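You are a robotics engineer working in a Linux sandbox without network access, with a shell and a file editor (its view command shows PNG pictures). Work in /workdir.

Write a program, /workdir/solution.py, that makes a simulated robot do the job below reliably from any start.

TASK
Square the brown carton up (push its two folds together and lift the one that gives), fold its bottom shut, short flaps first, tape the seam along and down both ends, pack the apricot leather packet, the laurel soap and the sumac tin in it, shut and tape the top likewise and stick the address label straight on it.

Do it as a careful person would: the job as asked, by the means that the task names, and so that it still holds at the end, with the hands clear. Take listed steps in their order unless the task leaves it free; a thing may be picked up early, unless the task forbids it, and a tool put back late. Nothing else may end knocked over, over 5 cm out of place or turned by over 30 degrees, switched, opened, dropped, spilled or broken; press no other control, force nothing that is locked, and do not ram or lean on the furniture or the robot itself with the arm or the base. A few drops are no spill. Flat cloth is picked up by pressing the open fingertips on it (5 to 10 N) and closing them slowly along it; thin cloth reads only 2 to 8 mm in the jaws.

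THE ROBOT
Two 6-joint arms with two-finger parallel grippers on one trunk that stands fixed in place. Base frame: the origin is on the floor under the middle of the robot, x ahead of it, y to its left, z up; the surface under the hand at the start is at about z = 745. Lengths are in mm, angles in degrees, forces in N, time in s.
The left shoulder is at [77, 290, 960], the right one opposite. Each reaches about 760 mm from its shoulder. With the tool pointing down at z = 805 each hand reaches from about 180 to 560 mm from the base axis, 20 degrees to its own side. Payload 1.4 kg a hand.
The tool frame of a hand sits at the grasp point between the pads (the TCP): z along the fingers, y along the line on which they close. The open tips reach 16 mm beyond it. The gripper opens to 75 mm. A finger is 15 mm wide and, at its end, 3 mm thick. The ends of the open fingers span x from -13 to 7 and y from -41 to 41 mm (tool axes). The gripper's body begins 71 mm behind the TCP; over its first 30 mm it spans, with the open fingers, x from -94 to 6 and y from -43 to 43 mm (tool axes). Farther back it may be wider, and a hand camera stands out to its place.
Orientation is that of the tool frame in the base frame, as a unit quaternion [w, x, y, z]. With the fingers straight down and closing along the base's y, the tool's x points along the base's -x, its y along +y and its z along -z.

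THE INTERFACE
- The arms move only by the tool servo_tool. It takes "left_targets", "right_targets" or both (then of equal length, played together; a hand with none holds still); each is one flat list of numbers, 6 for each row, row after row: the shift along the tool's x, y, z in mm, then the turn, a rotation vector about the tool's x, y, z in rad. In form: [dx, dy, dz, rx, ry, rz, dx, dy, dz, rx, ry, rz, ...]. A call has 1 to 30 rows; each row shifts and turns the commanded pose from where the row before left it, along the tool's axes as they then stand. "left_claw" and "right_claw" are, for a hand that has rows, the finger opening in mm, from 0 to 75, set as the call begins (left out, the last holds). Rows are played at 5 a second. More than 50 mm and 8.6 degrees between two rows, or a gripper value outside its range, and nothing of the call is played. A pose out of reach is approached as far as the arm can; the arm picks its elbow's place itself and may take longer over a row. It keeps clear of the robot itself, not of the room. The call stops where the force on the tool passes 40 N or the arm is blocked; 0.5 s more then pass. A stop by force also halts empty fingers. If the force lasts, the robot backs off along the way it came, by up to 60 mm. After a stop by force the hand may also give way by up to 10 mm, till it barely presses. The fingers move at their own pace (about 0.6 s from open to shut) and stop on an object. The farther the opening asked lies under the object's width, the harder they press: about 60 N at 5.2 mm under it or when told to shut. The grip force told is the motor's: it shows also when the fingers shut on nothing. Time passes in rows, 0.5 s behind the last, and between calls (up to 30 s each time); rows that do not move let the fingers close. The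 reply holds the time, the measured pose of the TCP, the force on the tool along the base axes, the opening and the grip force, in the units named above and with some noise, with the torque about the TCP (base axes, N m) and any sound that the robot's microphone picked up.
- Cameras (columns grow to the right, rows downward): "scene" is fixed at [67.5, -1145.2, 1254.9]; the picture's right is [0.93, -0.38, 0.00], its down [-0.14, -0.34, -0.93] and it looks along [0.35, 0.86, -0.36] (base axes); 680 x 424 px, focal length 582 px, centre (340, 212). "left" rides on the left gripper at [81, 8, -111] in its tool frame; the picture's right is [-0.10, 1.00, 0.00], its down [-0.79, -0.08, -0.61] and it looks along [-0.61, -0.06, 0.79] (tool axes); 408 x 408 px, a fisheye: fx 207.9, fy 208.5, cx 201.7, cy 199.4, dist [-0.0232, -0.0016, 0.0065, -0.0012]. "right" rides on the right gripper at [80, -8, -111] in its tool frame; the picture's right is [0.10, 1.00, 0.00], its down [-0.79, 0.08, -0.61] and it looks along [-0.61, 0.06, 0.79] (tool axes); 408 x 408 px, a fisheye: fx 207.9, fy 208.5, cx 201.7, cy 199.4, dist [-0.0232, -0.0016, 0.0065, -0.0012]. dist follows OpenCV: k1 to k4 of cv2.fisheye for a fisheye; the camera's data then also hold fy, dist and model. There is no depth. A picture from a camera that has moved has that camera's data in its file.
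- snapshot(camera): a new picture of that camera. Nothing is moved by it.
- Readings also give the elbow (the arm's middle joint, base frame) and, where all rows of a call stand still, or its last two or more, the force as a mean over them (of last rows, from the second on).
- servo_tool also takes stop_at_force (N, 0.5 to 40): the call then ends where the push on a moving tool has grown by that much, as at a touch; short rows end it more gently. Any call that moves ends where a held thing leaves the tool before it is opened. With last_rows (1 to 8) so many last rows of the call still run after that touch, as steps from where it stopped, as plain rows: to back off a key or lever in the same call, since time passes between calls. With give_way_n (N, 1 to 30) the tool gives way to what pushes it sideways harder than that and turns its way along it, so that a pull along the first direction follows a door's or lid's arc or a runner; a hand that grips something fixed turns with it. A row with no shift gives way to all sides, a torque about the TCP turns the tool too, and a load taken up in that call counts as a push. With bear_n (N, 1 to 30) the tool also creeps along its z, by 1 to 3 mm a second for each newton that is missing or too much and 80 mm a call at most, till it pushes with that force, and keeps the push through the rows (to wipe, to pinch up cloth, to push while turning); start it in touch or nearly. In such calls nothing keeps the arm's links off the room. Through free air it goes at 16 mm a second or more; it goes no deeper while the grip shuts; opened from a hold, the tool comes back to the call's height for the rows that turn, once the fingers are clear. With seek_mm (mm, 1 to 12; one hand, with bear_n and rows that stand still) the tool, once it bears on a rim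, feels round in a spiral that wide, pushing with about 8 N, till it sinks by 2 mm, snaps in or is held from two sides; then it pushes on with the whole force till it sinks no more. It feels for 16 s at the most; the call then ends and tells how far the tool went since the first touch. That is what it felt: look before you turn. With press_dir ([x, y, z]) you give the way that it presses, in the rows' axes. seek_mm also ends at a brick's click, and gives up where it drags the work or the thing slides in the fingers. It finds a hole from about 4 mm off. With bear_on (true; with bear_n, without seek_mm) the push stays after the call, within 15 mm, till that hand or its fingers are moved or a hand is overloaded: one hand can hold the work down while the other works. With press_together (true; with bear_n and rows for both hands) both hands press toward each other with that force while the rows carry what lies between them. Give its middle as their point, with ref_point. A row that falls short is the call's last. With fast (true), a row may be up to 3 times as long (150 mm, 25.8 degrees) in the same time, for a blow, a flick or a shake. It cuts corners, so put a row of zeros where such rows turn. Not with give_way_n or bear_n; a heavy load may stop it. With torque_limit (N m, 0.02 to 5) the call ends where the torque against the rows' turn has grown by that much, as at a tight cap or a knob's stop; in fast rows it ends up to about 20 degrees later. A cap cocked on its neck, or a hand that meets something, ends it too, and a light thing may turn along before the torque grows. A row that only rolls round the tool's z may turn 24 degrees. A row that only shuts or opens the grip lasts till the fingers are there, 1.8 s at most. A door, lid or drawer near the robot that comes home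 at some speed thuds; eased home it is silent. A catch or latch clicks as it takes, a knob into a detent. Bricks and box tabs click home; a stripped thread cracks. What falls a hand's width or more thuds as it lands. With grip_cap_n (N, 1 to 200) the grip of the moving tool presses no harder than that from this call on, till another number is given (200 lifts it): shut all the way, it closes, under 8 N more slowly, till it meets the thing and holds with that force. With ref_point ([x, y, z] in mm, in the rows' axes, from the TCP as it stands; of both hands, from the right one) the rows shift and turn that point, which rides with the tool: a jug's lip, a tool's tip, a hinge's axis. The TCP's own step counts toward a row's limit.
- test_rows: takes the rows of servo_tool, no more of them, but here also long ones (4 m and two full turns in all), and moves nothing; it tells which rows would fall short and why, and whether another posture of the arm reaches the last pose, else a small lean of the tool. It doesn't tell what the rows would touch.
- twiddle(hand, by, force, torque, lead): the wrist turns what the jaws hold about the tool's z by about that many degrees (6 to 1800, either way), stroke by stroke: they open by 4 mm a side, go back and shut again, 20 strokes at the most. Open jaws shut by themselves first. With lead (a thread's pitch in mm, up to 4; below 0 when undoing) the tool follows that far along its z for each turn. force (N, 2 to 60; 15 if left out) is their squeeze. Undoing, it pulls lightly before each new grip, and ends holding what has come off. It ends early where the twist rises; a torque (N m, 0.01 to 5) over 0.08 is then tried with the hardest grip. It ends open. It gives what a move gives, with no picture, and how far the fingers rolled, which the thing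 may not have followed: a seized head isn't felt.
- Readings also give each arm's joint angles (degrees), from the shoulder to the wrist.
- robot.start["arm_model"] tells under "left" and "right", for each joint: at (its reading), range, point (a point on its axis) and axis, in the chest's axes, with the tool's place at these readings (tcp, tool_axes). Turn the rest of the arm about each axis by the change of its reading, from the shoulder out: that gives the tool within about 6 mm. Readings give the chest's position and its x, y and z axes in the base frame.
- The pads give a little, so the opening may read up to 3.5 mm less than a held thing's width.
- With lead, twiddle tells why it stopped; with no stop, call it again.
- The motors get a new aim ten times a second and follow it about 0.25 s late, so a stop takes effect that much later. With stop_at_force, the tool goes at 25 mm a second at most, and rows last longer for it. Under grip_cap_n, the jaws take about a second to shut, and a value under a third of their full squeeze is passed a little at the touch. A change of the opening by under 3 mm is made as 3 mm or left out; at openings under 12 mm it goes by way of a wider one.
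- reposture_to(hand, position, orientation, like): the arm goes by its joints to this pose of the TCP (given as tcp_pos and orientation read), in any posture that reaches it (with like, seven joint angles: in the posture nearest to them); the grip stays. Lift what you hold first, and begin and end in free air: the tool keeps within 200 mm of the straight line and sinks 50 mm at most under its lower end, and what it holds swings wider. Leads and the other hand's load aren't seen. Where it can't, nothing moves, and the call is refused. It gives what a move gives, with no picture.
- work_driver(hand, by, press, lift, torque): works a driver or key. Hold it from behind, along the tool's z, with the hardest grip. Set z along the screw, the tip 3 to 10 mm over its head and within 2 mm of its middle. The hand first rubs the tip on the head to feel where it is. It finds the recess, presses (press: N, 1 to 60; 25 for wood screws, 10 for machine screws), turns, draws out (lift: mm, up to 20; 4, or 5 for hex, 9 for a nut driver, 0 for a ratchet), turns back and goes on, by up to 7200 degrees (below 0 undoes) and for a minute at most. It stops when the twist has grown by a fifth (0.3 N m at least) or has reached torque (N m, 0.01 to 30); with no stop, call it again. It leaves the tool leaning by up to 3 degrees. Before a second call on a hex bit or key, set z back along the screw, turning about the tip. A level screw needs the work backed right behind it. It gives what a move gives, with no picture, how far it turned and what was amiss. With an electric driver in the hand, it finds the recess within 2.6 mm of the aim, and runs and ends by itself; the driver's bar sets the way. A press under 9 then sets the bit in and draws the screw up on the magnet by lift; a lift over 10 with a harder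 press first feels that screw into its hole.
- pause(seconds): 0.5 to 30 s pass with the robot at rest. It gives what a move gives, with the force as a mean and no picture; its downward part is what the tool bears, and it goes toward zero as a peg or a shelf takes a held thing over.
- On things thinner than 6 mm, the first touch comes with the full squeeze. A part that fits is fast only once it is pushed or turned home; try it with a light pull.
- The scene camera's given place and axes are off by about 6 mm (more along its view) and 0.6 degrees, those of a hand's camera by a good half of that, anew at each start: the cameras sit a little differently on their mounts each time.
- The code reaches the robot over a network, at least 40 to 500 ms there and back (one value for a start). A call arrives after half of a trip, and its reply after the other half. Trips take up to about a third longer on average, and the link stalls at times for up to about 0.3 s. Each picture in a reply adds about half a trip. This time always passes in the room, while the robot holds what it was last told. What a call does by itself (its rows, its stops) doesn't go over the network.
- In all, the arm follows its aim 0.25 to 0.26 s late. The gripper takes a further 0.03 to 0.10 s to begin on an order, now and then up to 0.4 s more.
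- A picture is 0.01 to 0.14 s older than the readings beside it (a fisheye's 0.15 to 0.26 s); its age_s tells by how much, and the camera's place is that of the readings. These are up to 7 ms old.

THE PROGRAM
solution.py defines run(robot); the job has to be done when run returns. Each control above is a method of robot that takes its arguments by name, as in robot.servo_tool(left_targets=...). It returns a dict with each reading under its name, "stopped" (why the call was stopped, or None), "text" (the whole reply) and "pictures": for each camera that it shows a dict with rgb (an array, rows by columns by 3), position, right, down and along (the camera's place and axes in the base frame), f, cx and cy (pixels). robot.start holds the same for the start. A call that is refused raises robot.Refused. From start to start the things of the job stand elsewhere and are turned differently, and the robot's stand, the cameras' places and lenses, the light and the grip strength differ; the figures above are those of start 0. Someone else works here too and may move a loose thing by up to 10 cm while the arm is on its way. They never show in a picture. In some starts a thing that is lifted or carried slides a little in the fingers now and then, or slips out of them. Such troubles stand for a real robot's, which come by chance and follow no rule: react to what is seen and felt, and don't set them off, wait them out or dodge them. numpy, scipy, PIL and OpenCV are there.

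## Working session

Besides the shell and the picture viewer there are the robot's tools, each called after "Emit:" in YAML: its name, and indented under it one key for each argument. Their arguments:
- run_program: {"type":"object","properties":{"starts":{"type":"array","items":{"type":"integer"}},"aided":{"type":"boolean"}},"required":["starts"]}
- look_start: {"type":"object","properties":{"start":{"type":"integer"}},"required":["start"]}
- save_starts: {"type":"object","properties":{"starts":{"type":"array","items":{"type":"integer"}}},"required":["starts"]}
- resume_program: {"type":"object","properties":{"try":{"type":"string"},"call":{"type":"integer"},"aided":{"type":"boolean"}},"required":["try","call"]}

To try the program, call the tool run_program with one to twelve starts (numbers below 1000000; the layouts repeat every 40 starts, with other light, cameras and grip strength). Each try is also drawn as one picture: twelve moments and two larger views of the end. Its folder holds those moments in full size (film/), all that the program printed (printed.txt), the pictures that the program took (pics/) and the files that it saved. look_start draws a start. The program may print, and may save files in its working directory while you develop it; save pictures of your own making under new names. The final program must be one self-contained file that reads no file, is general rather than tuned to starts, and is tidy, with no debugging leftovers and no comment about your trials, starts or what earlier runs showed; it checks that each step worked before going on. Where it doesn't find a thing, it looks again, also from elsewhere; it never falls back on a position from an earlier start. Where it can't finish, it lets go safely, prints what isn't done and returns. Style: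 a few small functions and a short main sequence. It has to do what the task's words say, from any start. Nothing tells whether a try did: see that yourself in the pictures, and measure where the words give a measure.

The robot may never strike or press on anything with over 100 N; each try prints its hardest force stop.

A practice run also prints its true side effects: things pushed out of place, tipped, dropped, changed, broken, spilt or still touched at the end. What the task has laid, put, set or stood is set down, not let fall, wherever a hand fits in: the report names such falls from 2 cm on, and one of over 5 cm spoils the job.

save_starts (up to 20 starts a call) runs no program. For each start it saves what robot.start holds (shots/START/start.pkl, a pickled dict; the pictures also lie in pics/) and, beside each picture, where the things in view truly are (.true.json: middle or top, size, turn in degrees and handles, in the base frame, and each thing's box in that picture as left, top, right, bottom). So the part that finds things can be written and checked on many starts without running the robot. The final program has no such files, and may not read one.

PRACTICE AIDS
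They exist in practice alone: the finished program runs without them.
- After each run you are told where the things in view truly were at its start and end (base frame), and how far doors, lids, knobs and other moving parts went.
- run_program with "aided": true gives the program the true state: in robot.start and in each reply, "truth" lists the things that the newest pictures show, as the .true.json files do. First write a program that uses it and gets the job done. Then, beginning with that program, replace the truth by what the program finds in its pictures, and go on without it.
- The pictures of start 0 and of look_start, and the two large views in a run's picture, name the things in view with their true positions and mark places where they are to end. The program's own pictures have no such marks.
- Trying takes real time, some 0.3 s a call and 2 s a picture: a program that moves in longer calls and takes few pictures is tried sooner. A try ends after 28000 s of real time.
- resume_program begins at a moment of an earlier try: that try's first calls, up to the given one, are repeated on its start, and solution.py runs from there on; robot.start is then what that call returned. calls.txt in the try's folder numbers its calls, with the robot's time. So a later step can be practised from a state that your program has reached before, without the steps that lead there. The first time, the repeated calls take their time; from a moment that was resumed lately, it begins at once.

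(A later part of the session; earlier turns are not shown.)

```bash
cd /workdir; ls; wc -l src/*.py
```

```text
dev
pics
runs
shots
solution.py
src
start0
v
   618 src/a_core.py
   190 src/c_vision.py
    98 src/d_survey.py
   120 src/d_trays.py
    55 src/e_carton.py
   241 src/f_square.py
   234 src/g_fold.py
   314 src/h_tape.py
    94 src/i_turn.py
   113 src/j_pack.py
   145 src/k_label.py
    78 src/m_main.py
  2300 total
```

```bash
cd /workdir; cat src/a_core.py
```

```text
"""Erects a flat carton, tapes its bottom, packs it, tapes its top and labels it."""
import contextlib
import functools
import itertools
import re

import cv2
import numpy as np
from scipy.optimize import least_squares
from scipy.spatial.transform import Rotation

SIDES = ("left", "right")
TABLE = 745.0
UP = np.array([0.0, 0.0, 1.0])
DOWN = np.diag([-1.0, 1.0, -1.0])
REST = [-12, 5, 95, 62, 90, 0]


class Trouble(Exception):
    """A step did not work."""


class Dropped(Trouble):
    """What a hand held has slipped out of it."""


# ---------------------------------------------------------------- geometry

def unit(v):
    v = np.asarray(v, float)
    return v / np.linalg.norm(v)


def turn(axis, degrees):
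    return cv2.Rodrigues(unit(axis) * np.radians(degrees))[0]


def rx(degrees):
    return turn([1, 0, 0], degrees)


def ry(degrees):
    return turn([0, 1, 0], degrees)


def rz(degrees):
    return turn([0, 0, 1], degrees)


def pose(p=(0, 0, 0), R=np.eye(3)):
    T = np.eye(4)
    T[:3, :3], T[:3, 3] = R, p
    return T


def inv(T):
    return pose(-T[:3, :3].T @ T[:3, 3], T[:3, :3].T)


def at(T, points):
    return np.asarray(points, float) @ T[:3, :3].T + T[:3, 3]


def shifted(T, by):
    return pose(T[:3, 3] + by, T[:3, :3])


def rotvec(R):
    return Rotation.from_matrix(R).as_rotvec()


def nudged(T, x):
    """T turned by x[:3] (degrees) and shifted by x[3:], both in its own axes."""
    return T @ pose(x[3:6], cv2.Rodrigues(np.radians(x[:3]))[0])


def blend(A, B, s):
    spin = cv2.Rodrigues(s * rotvec(A[:3, :3].T @ B[:3, :3]))[0]
    return pose(A[:3, 3] + s * (B[:3, 3] - A[:3, 3]), A[:3, :3] @ spin)


def gap(A, B):
    """Distance (mm) and angle (degrees) between two poses."""
    return np.linalg.norm(A[:3, 3] - B[:3, 3]), np.degrees(np.linalg.norm(rotvec(A[:3, :3].T @ B[:3, :3])))


def axes(z, x):
    """The rotation with this z axis, and its x axis as near to x as can be."""
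    z = unit(z)
    x = unit(np.asarray(x, float) - z * np.dot(z, x))
    return np.column_stack([x, np.cross(z, x), z])


def heading(v):
    return np.degrees(np.arctan2(v[1], v[0]))


def wrap(degrees, period=360):
    return (degrees + period / 2) % period - period / 2


def block(T, *size):
    """An obstacle: the pose of its middle and its half sizes."""
    return T, np.array(size) / 2


def hand(bearing, tilt, roll=0):
    """A hand that points down, is rolled, and is then tilted to point toward the bearing."""
    return rz(bearing) @ ry(-tilt) @ rz(roll) @ DOWN


def tilt_for(side, p):
    """How far a hand has to be tilted to reach a place near the table with some ease."""
    return np.interp(np.linalg.norm(p[:2] - [60, 300 if side == "left" else -300]), [440, 620], [5, 38])


def tip(p, R, x=-1.0, y=0.0):
    """The pose of a hand whose fingertips are at p."""
    return pose(np.asarray(p, float) - R @ [x, y, 16], R)


def back(T, distance):
    return T @ pose([0, 0, -distance])


def other(side):
    return SIDES[side == "left"]


# ---------------------------------------------------------------- arms

class Arm:
    """Kinematics of one arm, with the difference between its motors and its links."""

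    JOINTS = [0, 1, 3, 4, 5, 6]
    FLEX = np.array([0, 0.055, 0.055, 0.27, 0.44, 0])  # degrees per N m
    PLAY = np.array([0, 0, 0, 0.09, 0.08, 0])
    LAG = np.array([0.12, 0.04, 0.02, 0.02, 0.04, 0.05])  # of the links behind the motors
    GIVE = np.degrees(1 / np.array([80, 80, 80, 10, 10, 10]))  # of the motors, in degrees per N m
    DRAG = np.array([0.12, 0.4, 0.25, 0.25, 0.25, 0.18])  # by how many degrees friction holds each joint back
    FINGER = [(-1, 0, 10, 6), (-6, 1, -4, 10), (-10, 2, -22, 13), (-30, 3, -24, 11), (-15, 8, -46, 18),
              (-50, 4, -46, 15)]

    def __init__(self, start, side):
        model = start["arm_model"][side]
        self.side = side
        self.zero, self.range, self.point, self.axis = (
            np.array(model[key], float)[self.JOINTS] for key in ("at", "range", "point", "axis"))
        self.axis /= np.linalg.norm(self.axis, axis=1, keepdims=True)
        self.twist = np.zeros((6, 4, 4))
        self.twist[:, :3, :3] = np.cross(np.eye(3), self.axis[:, None])
        self.twist[:, :3, 3] = np.cross(self.point, self.axis)
        self.tool = pose(model["tcp"], axes(model["tool_axes"][2], model["tool_axes"][0]))
        self.chest = pose(start["chest position"], axes(start["chest axes"][2], start["chest axes"][0]))
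        self.offset = np.zeros(6)
        self.mount = np.zeros(6)
        self.rise = 0.0
        self.tint = np.zeros(3)
        self.carry()
        self.reread(start)

    def carry(self, thing=None, weight=0.0, centre=(0, 0, 0), contact=(0, 0, 0), load=()):
        """Tells what the hand holds: its weight, and in the tool's axes its centre, pushing point and spheres."""
        self.thing, self.weight, self.centre, self.contact, self.load = thing, weight, centre, contact, list(load)

    def chain(self, q):
        """The tool's pose, and a point and the direction of every joint's axis; q may hold many postures."""
        angles = np.radians(q - self.zero)[..., None, None]
        links = np.eye(4) + np.sin(angles) * self.twist + (1 - np.cos(angles)) * (self.twist @ self.twist)
        frames = [self.chest @ links[..., 0, :, :]]
        for i in range(1, 6):
            frames.append(frames[-1] @ links[..., i, :, :])
        frames = np.stack(frames, -3)
        points = (frames[..., :3, :3] @ self.point[..., None])[..., 0] + frames[..., :3, 3]
        return frames[..., 5, :, :] @ self.tool, points, (frames[..., :3, :3] @ self.axis[..., None])[..., 0]

    def balls(self, q):
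        """Centres and radii of spheres that cover the hand, what it holds and the arm."""
        F, p, dirs = self.chain(np.atleast_2d(q))
        hand = [(81, 8 if self.side == "left" else -8, -111, 23), (20, 0, -118, 10), (45, 0, -116, 10)]
        hand += [(-44, 0, z, 32) for z in (-100, -130, -166)]
        hand += [(x, y, -72, 24) for x in (-18, -45, -73) for y in (-21, 21)]
        hand += [(x, k * (self.width / 2 + y), z, r) for k in (-1, 1) for x, y, z, r in self.FINGER]
        hand = np.array(hand + self.load)
        centres = [hand[:, :3] @ F[:, :3, :3].transpose(0, 2, 1) + F[:, None, :3, 3], p[:, 4:5] + 10 * dirs[:, 4:5],
                   np.linspace(p[:, 3], p[:, 2], 7, axis=1), np.linspace(p[:, 2], p[:, 1], 6, axis=1)[:, :4]]
        return np.concatenate(centres, 1), np.r_[hand[:, 3], 36, 38, [35] * 6, [43] * 4]

    def hull(self, q):
        """Like balls, with the corners and motor housings that the servo keeps clear of the other arm."""
        (F, p, dirs), (centres, radii) = self.chain(np.atleast_2d(q)), self.balls(q)
        corners = np.array(list(itertools.product((-10, -85), (-35, 35), (-61, -97))))
        bow = np.cross(p[:, 3] - p[:, 2], dirs[:, 2]) / 4.5
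        more = [corners @ F[:, :3, :3].transpose(0, 2, 1) + F[:, None, :3, 3], p[:, 3:4], (p[:, 3:4] + p[:, 4:5]) / 2,
                p[:, 4:5] + [[-28], [30]] * dirs[:, 4:5], np.linspace(p[:, 3], p[:, 2] + bow, 6, axis=1)[:, 1:],
                p[:, 2:3] + [[-20], [20]] * dirs[:, 2:3]]
        return np.concatenate([centres, *more], 1), np.r_[radii, [10] * 8, 54, 42, 43, 43, [47] * 5, 50, 50]

    def fk(self, q):
        return self.chain(q)[0]

    def limits(self):
        return (self.range + self.offset[:, None] + [2.5, -2.5]).T

    def ik(self, T, q):
        """Joint angles for the pose, starting from q, and by how much they miss it."""
        low, high = self.limits()
        for _ in range(40):
            F, points, dirs = self.chain(q)
            miss = np.r_[T[:3, 3] - F[:3, 3], 200 * cv2.Rodrigues(T[:3, :3] @ F[:3, :3].T)[0].ravel()]
            if np.linalg.norm(miss) < 0.1:
                break
            J = np.vstack([np.cross(dirs, F[:3, 3] - points).T, 200 * dirs.T])
            step = np.degrees(np.linalg.solve(J.T @ J + 20 * np.eye(6), J.T @ miss))
            q, before = np.clip(q + step * min(1, 25 / np.abs(step).max()), low, high), q
            if np.abs(q - before).max() < 0.003:
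                break
        return q, np.linalg.norm(miss)

    def reach(self, T):
        """Like ik, from the present posture or else from one of some usual ones."""
        best = self.ik(T, self.q)
        for roll in (0.0, 90.0, -90.0):
            if best[1] > 3:
                best = min(best, self.ik(T, np.array([20, 10, 90, 50, 90, roll])), key=lambda pair: pair[1])
        return best

    def sag(self, q):
        """How far the links bend under their own weight, in degrees at each joint."""
        F, p, dirs = self.chain(q)
        centres = np.array([(p[1] + p[2]) / 2, (p[2] + p[3]) / 2, p[4], p[5], at(F, [-44, 0, -100])])
        weights = np.outer([1.5, 1.0, 0.45, 0.4, 0.6], -9.81e-3 * UP)
        torque = np.array([np.cross(centres[max(j - 1, 0):] - p[j], weights[max(j - 1, 0):]).sum(0) @ dirs[j]
                           for j in range(6)])
        return self.FLEX * torque + self.PLAY * np.tanh(torque / 0.08)

    def read(self, reply):
        w, x, y, z = reply[self.side + "_orientation"]
        self.told = pose(reply[self.side + "_tcp_pos"] + self.rise * UP, Rotation.from_quat([x, y, z, w]).as_matrix())
        self.motors = np.array(reply[self.side + "_joint angles"], float)[self.JOINTS]
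        self.force = np.array(reply.get(self.side + "_mean force", reply[self.side + "_wrist_force"]), float)
        self.width = reply[self.side + "_grip_width"]

    def reread(self, reply):
        """Takes the measured pose as the commanded one, as the robot does after a stop."""
        self.read(reply)
        self.sent, self.aim, self.push, self.sense = self.told, self.motors, np.zeros(3), np.zeros(6)
        self.rebase()

    def lift(self, by):
        """Raises the frame in which true poses are told."""
        self.rise += by
        self.chest, self.told, self.sent = (shifted(T, by * UP) for T in (self.chest, self.told, self.sent))
        self.rebase()

    def rebase(self):
        self.q = self.links() + self.offset
        self.goal = self.true()

    def strain(self):
        """The torque that each motor gives beyond the arm's own weight and friction."""
        return (self.aim - self.motors - self.sense * self.DRAG) / self.GIVE

    def links(self):
        return self.motors + self.sag(self.motors) - self.FLEX * self.strain() - self.LAG * self.sense

    def true(self):
        """Where the tool really is."""
        return self.fk(self.links() + self.offset) @ inv(self.fk(self.motors)) @ self.told

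    def felt(self):
        """The force that the hand exerts, from how far its motors lag."""
        F, points, dirs = self.chain(self.links() + self.offset)
        torque = self.strain() - np.cross(dirs, at(F, self.centre) - points) @ (self.weight * UP) / 1000
        trust = self.GIVE / self.DRAG
        levers = np.cross(dirs, at(F, self.contact) - points) / 1000
        return np.linalg.lstsq(levers * trust[:, None], torque * trust, rcond=None)[0]

    def bearing(self, p):
        """The direction in which a place lies from this arm's shoulder."""
        return heading(np.asarray(p)[:2] - self.point[0, :2])

    def aim_for(self, row):
        """The motors' aim for a row: the links' angles, the tool's push and the way each joint is turning."""
        q, push, sense = np.split(row, [6, 9])
        F, points, dirs = self.chain(q)
        torque = sum(np.cross(dirs, at(F, point) - points) @ force / 1000
                     for point, force in ((self.contact, push), (self.centre, self.weight * UP)))
        return q - self.offset - self.sag(q) + torque * (self.GIVE + self.FLEX) + sense * (self.DRAG + self.LAG)

    def order(self, row):
        return self.fk(self.aim_for(row))

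    def row(self):
        return np.r_[self.q, self.push, self.sense]


class Robot:
    """Moves the hands through true poses."""

    def __init__(self, robot):
        self.robot = robot
        self.arm = {side: Arm(robot.start, side) for side in SIDES}
        self.reply = robot.start
        self.known, self.heard, self.tries = {"maybe": []}, "", 0
        self.room = {"table": [block(pose([600, 0, TABLE - 100]), 1000, 2000, 200)],
                     "trunk": [block(pose([0, 0, 785]), 330, 1000, 200)]}

    def spaces(self, points, without=()):
        """The distance of each point from the nearest thing in the room."""
        T, half = map(np.array, zip(*[b for name, parts in self.room.items() if name not in without for b in parts]))
        out = np.abs((points.reshape(-1, 3) - T[:, None, :3, 3]) @ T[:, :3, :3]) - half[:, None]
        apart = np.linalg.norm(np.maximum(out, 0), axis=-1) + np.minimum(out.max(-1), 0)
        return apart.min(0).reshape(points.shape[:-1])

    def apart(self, side, q):
        """For each posture, the least room between this arm and the other."""
        (centres, radii), arm = self.arm[side].hull(q), self.arm[other(side)]
        others, widths = arm.hull(arm.q)
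        return (np.linalg.norm(centres[:, :, None] - others[0], axis=-1) - radii[:, None] - widths).min((1, 2)) - 5

    def clearance(self, side, q, without=()):
        """For each posture, the least room between this arm and the things or the other arm."""
        centres, radii = self.arm[side].balls(q)
        room = (self.spaces(centres, without) - radii).min(1)
        return room if other(side) in without else np.minimum(room, self.apart(side, q))

    def ease(self, side, poses, without=()):
        """How well the hand gets through the poses: its least room in mm, less where joints near their limits."""
        arm, rows = self.arm[side], []
        for T in poses:
            q, miss = arm.ik(T, rows[-1]) if rows else arm.reach(T)
            if miss > 3:
                return -40 - miss
            rows.append(q)
        low, high = arm.limits()
        low[2] = 14
        return min(self.clearance(side, np.array(rows), without).min(), 3 * np.minimum(rows - low, high - rows).min())

    def choose(self, side, ways, without=(), enough=20, least=0):
        """The first of the ways (lists of poses) that has room enough, else the one with the most."""
        best = (least, None)
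        for way in ways:
            best = max(best, (self.ease(side, way, without), way), key=lambda pair: pair[0])
            if best[0] >= enough:
                break
        if best[1] is None:
            raise Trouble(f"the {side} hand has no room to work")
        return best[1]

    def route(self, side, end, margin):
        """Postures that lead the arm to the end posture, clear of everything."""
        arm, rng = self.arm[side], np.random.default_rng(0)
        s = np.linspace(0, 1, 41)
        ends = self.clearance(side, np.array([arm.q, end])) - 1
        need = np.minimum(margin, np.minimum(ends[0] + 60 * s, ends[1] + 60 * (1 - s)))
        waves = np.sin(np.outer(s, [1, 2, 3]) * np.pi)
        best, bends, (low, high) = (np.inf, None, None), np.zeros((3, 6)), arm.limits()
        low[1:3] = np.min([[-22, 30], arm.q[1:3], end[1:3]], axis=0)
        spare = np.minimum(3 * waves[:, :1], 1) * (3 + arm.weight * np.array([0, 0, 0, 2, 2, 1]))
        for n in range(1500):
            trial = bends + min(n, 1) * rng.normal(0, rng.choice([2, 6, 16]), (3, 6)) / [[1], [2], [3]]
            way = np.clip(np.linspace(arm.q, end, 41) + waves @ trial, low + spare, high - spare)
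            lack = np.maximum(need - self.clearance(side, way), 0)
            cost = lack.sum() + 0.3 * np.linalg.norm(np.diff(way, axis=0), axis=1).sum()
            if cost < best[0]:
                best, bends = (cost, lack.max(), way), trial
            if best[1] < 1 or best[1] < 5 and n > 200:
                break
        if best[1] > margin / 2:
            raise Trouble(f"the {side} hand finds no free way to {arm.fk(end)[:3, 3].round()}")
        count = int(np.abs(np.diff(best[2], axis=0)).max() * 40 / 7) + 2
        return [np.array([np.interp(t, s, joint) for joint in best[2].T]) for t in np.linspace(0, 1, count)[1:]]

    def go(self, side, to, claw=None, hold=0):
        """Brings one hand through free air to a pose or a posture."""
        if claw is not None and abs(claw - self.arm[side].width) > 3:
            self.grip(side, claw, 3)
        for margin in (22, 30, 38):
            way = self.route(side, self.posture(side, to), margin)
            if self.play({side: way + way[-1:] * hold}, {}):
                return self.resync(side)
        raise Trouble(f"the {side} hand was stopped on its way")

    def resync(self, side):
        """Rows are relative, and what the servo clips off one is lost; this names the hand's pose outright."""
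        arm = self.arm[side]
        if gap(arm.true(), arm.goal)[0] > 4.5 + 2 * arm.weight:
            x, y, z, w = Rotation.from_matrix(arm.sent[:3, :3]).as_quat()
            with contextlib.suppress(self.robot.Refused):
                arm.read(self.robot.reposture_to(hand=side, position=(arm.sent[:3, 3] - arm.rise * UP).tolist(),
                                                 orientation=[w, x, y, z], like=np.insert(arm.aim, 2, 0).tolist()))

    def meet(self, left, right, claws=(None, None)):
        """Brings both hands to their poses, one after the other; the right one makes way first if it has to."""
        if self.apart("left", np.linspace(self.arm["left"].q, self.posture("left", left), 9)[1:]).min() < 30:
            self.go("right", REST)
        self.go("left", left, claws[0])
        self.go("right", right, claws[1])

    def move(self, left=None, right=None, speed=150, spin=38, hold=0, **options):
        """Moves along straight lines through the poses; tells whether it got to the end."""
        ways = {s: w if isinstance(w, list) else [w] for s, w in zip(SIDES, (left, right)) if w is not None}
        now = {s: self.arm[s].goal for s in ways}
        rows = {s: [] for s in ways}
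        for i in range(max(map(len, ways.values()))):
            to = {s: w[min(i, len(w) - 1)] for s, w in ways.items()}
            n = int(np.ceil(max(5 * max(np.divide(gap(now[s], to[s]), (speed, spin))) for s in ways) - 0.01)) or 1
            for s in ways:
                rows[s] += [blend(now[s], to[s], (k + 1) / n) for k in range(n)]
            now = to
        slack = 80 if "stop_at_force" in options else 12
        return self.play({s: self.solve(s, r + r[-1:] * hold, slack) for s, r in rows.items()}, options)

    def solve(self, side, poses, slack):
        arm, rows = self.arm[side], []
        q = arm.q
        for T in poses:
            q, miss = arm.ik(T, q)
            if miss > slack:
                raise Trouble(f"the {side} hand cannot reach {T[:3, 3].round()}")
            rows.append(q)
        return rows

    def swing(self, left=None, right=None, hold=0, **options):
        """Moves through free air by the joints, to poses or to joint angles."""
        ends = {s: self.posture(s, w) for s, w in zip(SIDES, (left, right)) if w is not None}
        n = int(max(np.abs(q - self.arm[s].q).max() for s, q in ends.items()) / 8) + 1
        return self.play({s: list(np.linspace(self.arm[s].q, q, n + 1)[1:]) + [q] * hold for s, q in ends.items()},
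                         options)

    def posture(self, side, T):
        q, miss = self.arm[side].reach(T) if np.ndim(T) == 2 else (np.array(T, float), 0)
        if miss > 3:
            raise Trouble(f"the {side} hand cannot reach {T[:3, 3].round()}")
        return q

    def play(self, rows, options):
        """Sends rows of joint angles, split into steps and calls that the servo accepts."""
        steps = {s: [] for s in rows}
        last = {s: (self.arm[s].row(), self.arm[s].sent) for s in rows}
        for s, angles in rows.items():
            arm = self.arm[s]
            pushes = np.linspace(arm.push, options.pop(s + "_push", arm.push), len(angles) + 1)
            senses = [arm.sense]
            for step in np.diff([arm.q, *angles], axis=0):
                senses.append(np.clip(senses[-1] + step / 0.12, -1, 1))
            rows[s] = np.hstack([angles, pushes[1:], senses[1:]])
        for row in zip(*rows.values()):
            ends = {s: (r, self.arm[s].order(r)) for s, r in zip(rows, row)}
            n = int(max(max(np.divide(gap(last[s][1], ends[s][1]), (46, 8))) for s in rows)) + 1
            for s in rows:
                between = np.linspace(last[s][0], ends[s][0], n + 1)[1:-1]
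                steps[s] += [(r, self.arm[s].order(r)) for r in between] + [ends[s]]
            last = ends
        count = len(next(iter(steps.values())))
        return all(self.send({s: steps[s][first:first + 30] for s in rows}, options) for first in range(0, count, 30))

    def send(self, steps, options):
        call = dict(options)
        for side, part in steps.items():
            poses = [self.arm[side].sent] + [T for _, T in part]
            call[side + "_targets"] = [float(v) for A, B in zip(poses, poses[1:]) for D in [inv(A) @ B]
                                       for v in (*D[:3, 3], *rotvec(D[:3, :3]))]
        self.reply = reply = self.robot.servo_tool(**call)
        self.heard += " ".join(re.findall(r"heard:.*", reply["text"]))
        short = re.findall(r"(\w+) hand out of reach[^\n]*?\(row (\d+):[^\n]*?short by ([\d.]+) mm", reply["text"])
        for side, arm in self.arm.items():
            arm.read(reply)
            if reply["stopped"]:
                arm.reread(reply)
            elif side in steps:
                k = int(short[0][1]) - 1 if short else len(steps[side]) - 1
                before = steps[side][k - 1] if k else (arm.row(), arm.sent)
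                row, T = steps[side][k]
                lost = sum(float(mm) for hand, _, mm in short if hand == side) / (gap(before[1], T)[0] + 1e-6)
                row, arm.sent = row + min(lost, 1) * (before[0] - row), blend(T, before[1], min(lost, 1))
                arm.q, arm.push, arm.sense = np.split(row, [6, 9])
                arm.goal, arm.aim = arm.fk(arm.q), arm.aim_for(row)
        for side in re.findall(r"(left|right) hand\): the held thing left", reply["stopped"] or ""):
            self.arm[side].carry()
            raise Dropped(f"what the {side} hand held has slipped out")
        if reply["stopped"] and "stop_at_force" not in options:
            raise Trouble("a hand has met something")
        return not (reply["stopped"] or short)

    def grip(self, side, width, rows=4, **options):
        self.move(**{side: self.arm[side].goal, side + "_claw": float(width)}, hold=rows - 1, **options)
        return self.arm[side].width

    def settle(self, side, T, within=1.5):
        """Moves to the pose in free air and makes up for the joints' friction."""
        arm = self.arm[side]
        self.move(**{side: T})
        for _ in range(2):
            off, tilt = gap(arm.true(), T)
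            if off > within or tilt > 1:
                self.move(**{side: arm.goal @ inv(arm.true()) @ T})

    def look(self, name):
        picture = self.robot.snapshot(camera=name)["pictures"][name]
        return View(picture, self.arm.get(name), self.arm.values())


# ---------------------------------------------------------------- cameras

class View:
    """A picture with its camera; a hand's camera follows the arm's calibration."""

    def __init__(self, picture, arm, arms):
        self.rgb = np.ascontiguousarray(picture["rgb"])
        self.f = np.array([picture["f"], picture.get("fy", picture["f"])])
        self.c = np.array([picture["cx"], picture["cy"]])
        self.k = np.r_[picture["dist"][::-1], 1] if picture.get("model") == "fisheye" else None
        self.T = pose(picture["position"], axes(picture["along"], picture["right"]))
        self.arm, self.balls = arm, [a.balls(a.links() + a.offset) for a in arms if a is not arm]
        self.covered = []
        if arm:
            self.q, self.opening = arm.links(), arm.width
            self.on_tool = inv(arm.fk(arm.motors)) @ shifted(self.T, arm.rise * UP)
            self.place()

    def place(self):
        self.hand = self.arm.fk(self.q + self.arm.offset)
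        self.T = nudged(self.hand @ self.on_tool, self.arm.mount)

    def pixels(self, points):
        X = (np.asarray(points, float) - self.T[:3, 3]) @ self.T[:3, :3]
        if self.k is None:
            return X[..., :2] / np.maximum(X[..., 2:], 1e-3) * self.f + self.c
        r = np.linalg.norm(X[..., :2], axis=-1, keepdims=True) + 1e-9
        angle = np.minimum(np.arctan2(r, X[..., 2:]), 1.5)
        return X[..., :2] / r * angle * np.polyval(self.k, angle ** 2) * self.f + self.c

    def bearings(self, uv):
        """Unit rays in the camera's own axes."""
        m = (np.asarray(uv, float) - self.c) / self.f
        r = np.linalg.norm(m, axis=-1, keepdims=True) + 1e-9
        angle = np.arctan(r) if self.k is None else r
        for _ in range(0 if self.k is None else 5):
            angle = r / np.polyval(self.k, angle ** 2)
        return np.concatenate([m / r * np.sin(angle), np.cos(angle)], -1)

    def on_level(self, uv, z):
        ray = self.bearings(uv) @ self.T[:3, :3].T
        return self.T[:3, 3] + ray * (z - self.T[2, 3]) / np.minimum(ray[..., 2:], -1e-3)

    def clear(self):
        """1 where the picture shows the room rather than the hand or the lens's rim."""
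        mask = cv2.fillPoly(np.ones(self.rgb.shape[:2], np.uint8), self.covered, 0)
        for centres, radii in self.balls:
            far = np.linalg.norm(centres[0] - self.T[:3, 3], axis=1)
            for uv, r in zip(self.pixels(centres[0]), 1.1 * self.f[0] * radii / far):
                cv2.circle(mask, np.clip(uv, -999, 1999).astype(int).tolist(), int(r) + 1, 0, -1)
        if self.arm:
            rows, cols = np.indices(mask.shape)
            mask[np.hypot(cols - self.c[0], rows - self.c[1]) > 212] = 0
            y = self.opening / 2
            parts = [[(x, s * w, z) for x, z, thick in ((9, 18, 6), (-15, 18, 6), (10, -66, 34), (-96, -66, 30))
                      for w in (y - 3, y + thick)] for s in (-1, 1)]
            parts.append([(x, w, z) for x in (12, -96) for w in (-48, 48) for z in (-60, -100)])
            parts.append([(x, w, z) for x in (-6, -80) for w in (-34, 34) for z in (-90, -200)])
            for corners in map(np.array, parts):
                cloud = np.linspace(corners[:, None], corners[None], 5).reshape(-1, 3)
                cv2.fillConvexPoly(mask, cv2.convexHull(self.pixels(at(self.hand, cloud)).astype(np.int32)), 0)
        return mask


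# ---------------------------------------------------------------- calibration

def matched_rays(views):
    """Features seen in two views: the views' indices and the ray in each."""
    sift, found = cv2.SIFT_create(contrastThreshold=0.012, enable_precise_upscale=True), []
    for view in views:
        mask = cv2.erode(view.clear(), np.ones((9, 9), np.uint8))
        keys, d = sift.detectAndCompute(cv2.cvtColor(view.rgb, cv2.COLOR_RGB2GRAY), mask)
        small = np.array([key.size < 9 for key in keys])
        found.append((view.bearings([key.pt for key in keys])[small], np.sqrt(d / d.sum(1, keepdims=True))[small]))
    out = []
    for i, (a, da) in enumerate(found):
        for j, (b, db) in enumerate(found[:i]):
            dist = np.sqrt(np.maximum(2 - 2 * da @ db.T, 0))
            k, two = dist.argmin(1), np.partition(dist, 1, axis=1)[:, :2]
            normal = np.cross(unit(views[j].T[:3, 3] - views[i].T[:3, 3]), a @ views[i].T[:3, :3].T)
            good = (two[:, 0] < 0.75 * two[:, 1]) & (dist.argmin(0)[k] == np.arange(len(k)))
            good &= np.abs((normal * (b[k] @ views[j].T[:3, :3].T)).sum(1)) < 0.25
            out += [(i, j, a[m], b[k[m]]) for m in np.flatnonzero(good)]
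    return [np.array(column) for column in zip(*out)]


def calibrate(arms, views):
    """Fits the joints' offsets and the cameras' mounts so that the views agree with each other."""
    i, j, a, b = matched_rays(views)
    spread = np.tile([0.6, 0.3, 0.4, 1.5, 1.5, 4, 0.3, 0.3, 0.3, 3, 3, 6], 2)

    def misfit(x):
        for arm, values in zip(arms, (x * spread).reshape(2, 2, 6)):
            arm.offset, arm.mount = values
        for view in views:
            view.place()
        T = np.array([view.T for view in views])
        ra, rb = np.einsum("nij,nj->ni", T[i, :3, :3], a), np.einsum("nij,nj->ni", T[j, :3, :3], b)
        na, nb = (np.cross(T[j, :3, 3] - T[i, :3, 3], r) for r in (ra, rb))
        return 208 * (na * rb).sum(1) / np.sqrt((na ** 2).sum(1) + (nb ** 2).sum(1))

    x = np.zeros(24)
    for scale in (12, 6, 3, 2, 1, 1, 0.6, 0.6, 0.6):
        r = misfit(x)
        J = np.column_stack([(misfit(x + 1e-3 * e) - r) / 1e-3 for e in np.eye(24)])
        step = np.zeros(24)
        for _ in range(6):
            w = 1 / (1 + ((r + J @ step) / scale) ** 2) / (3 * scale) ** 2
            step = -np.linalg.solve(J.T * w @ J + np.eye(24), J.T * w @ r + x)
        x += step
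    agreeing = np.count_nonzero(np.abs(misfit(x)) < 1)
    for arm in arms:
        arm.rebase()
    return agreeing
```

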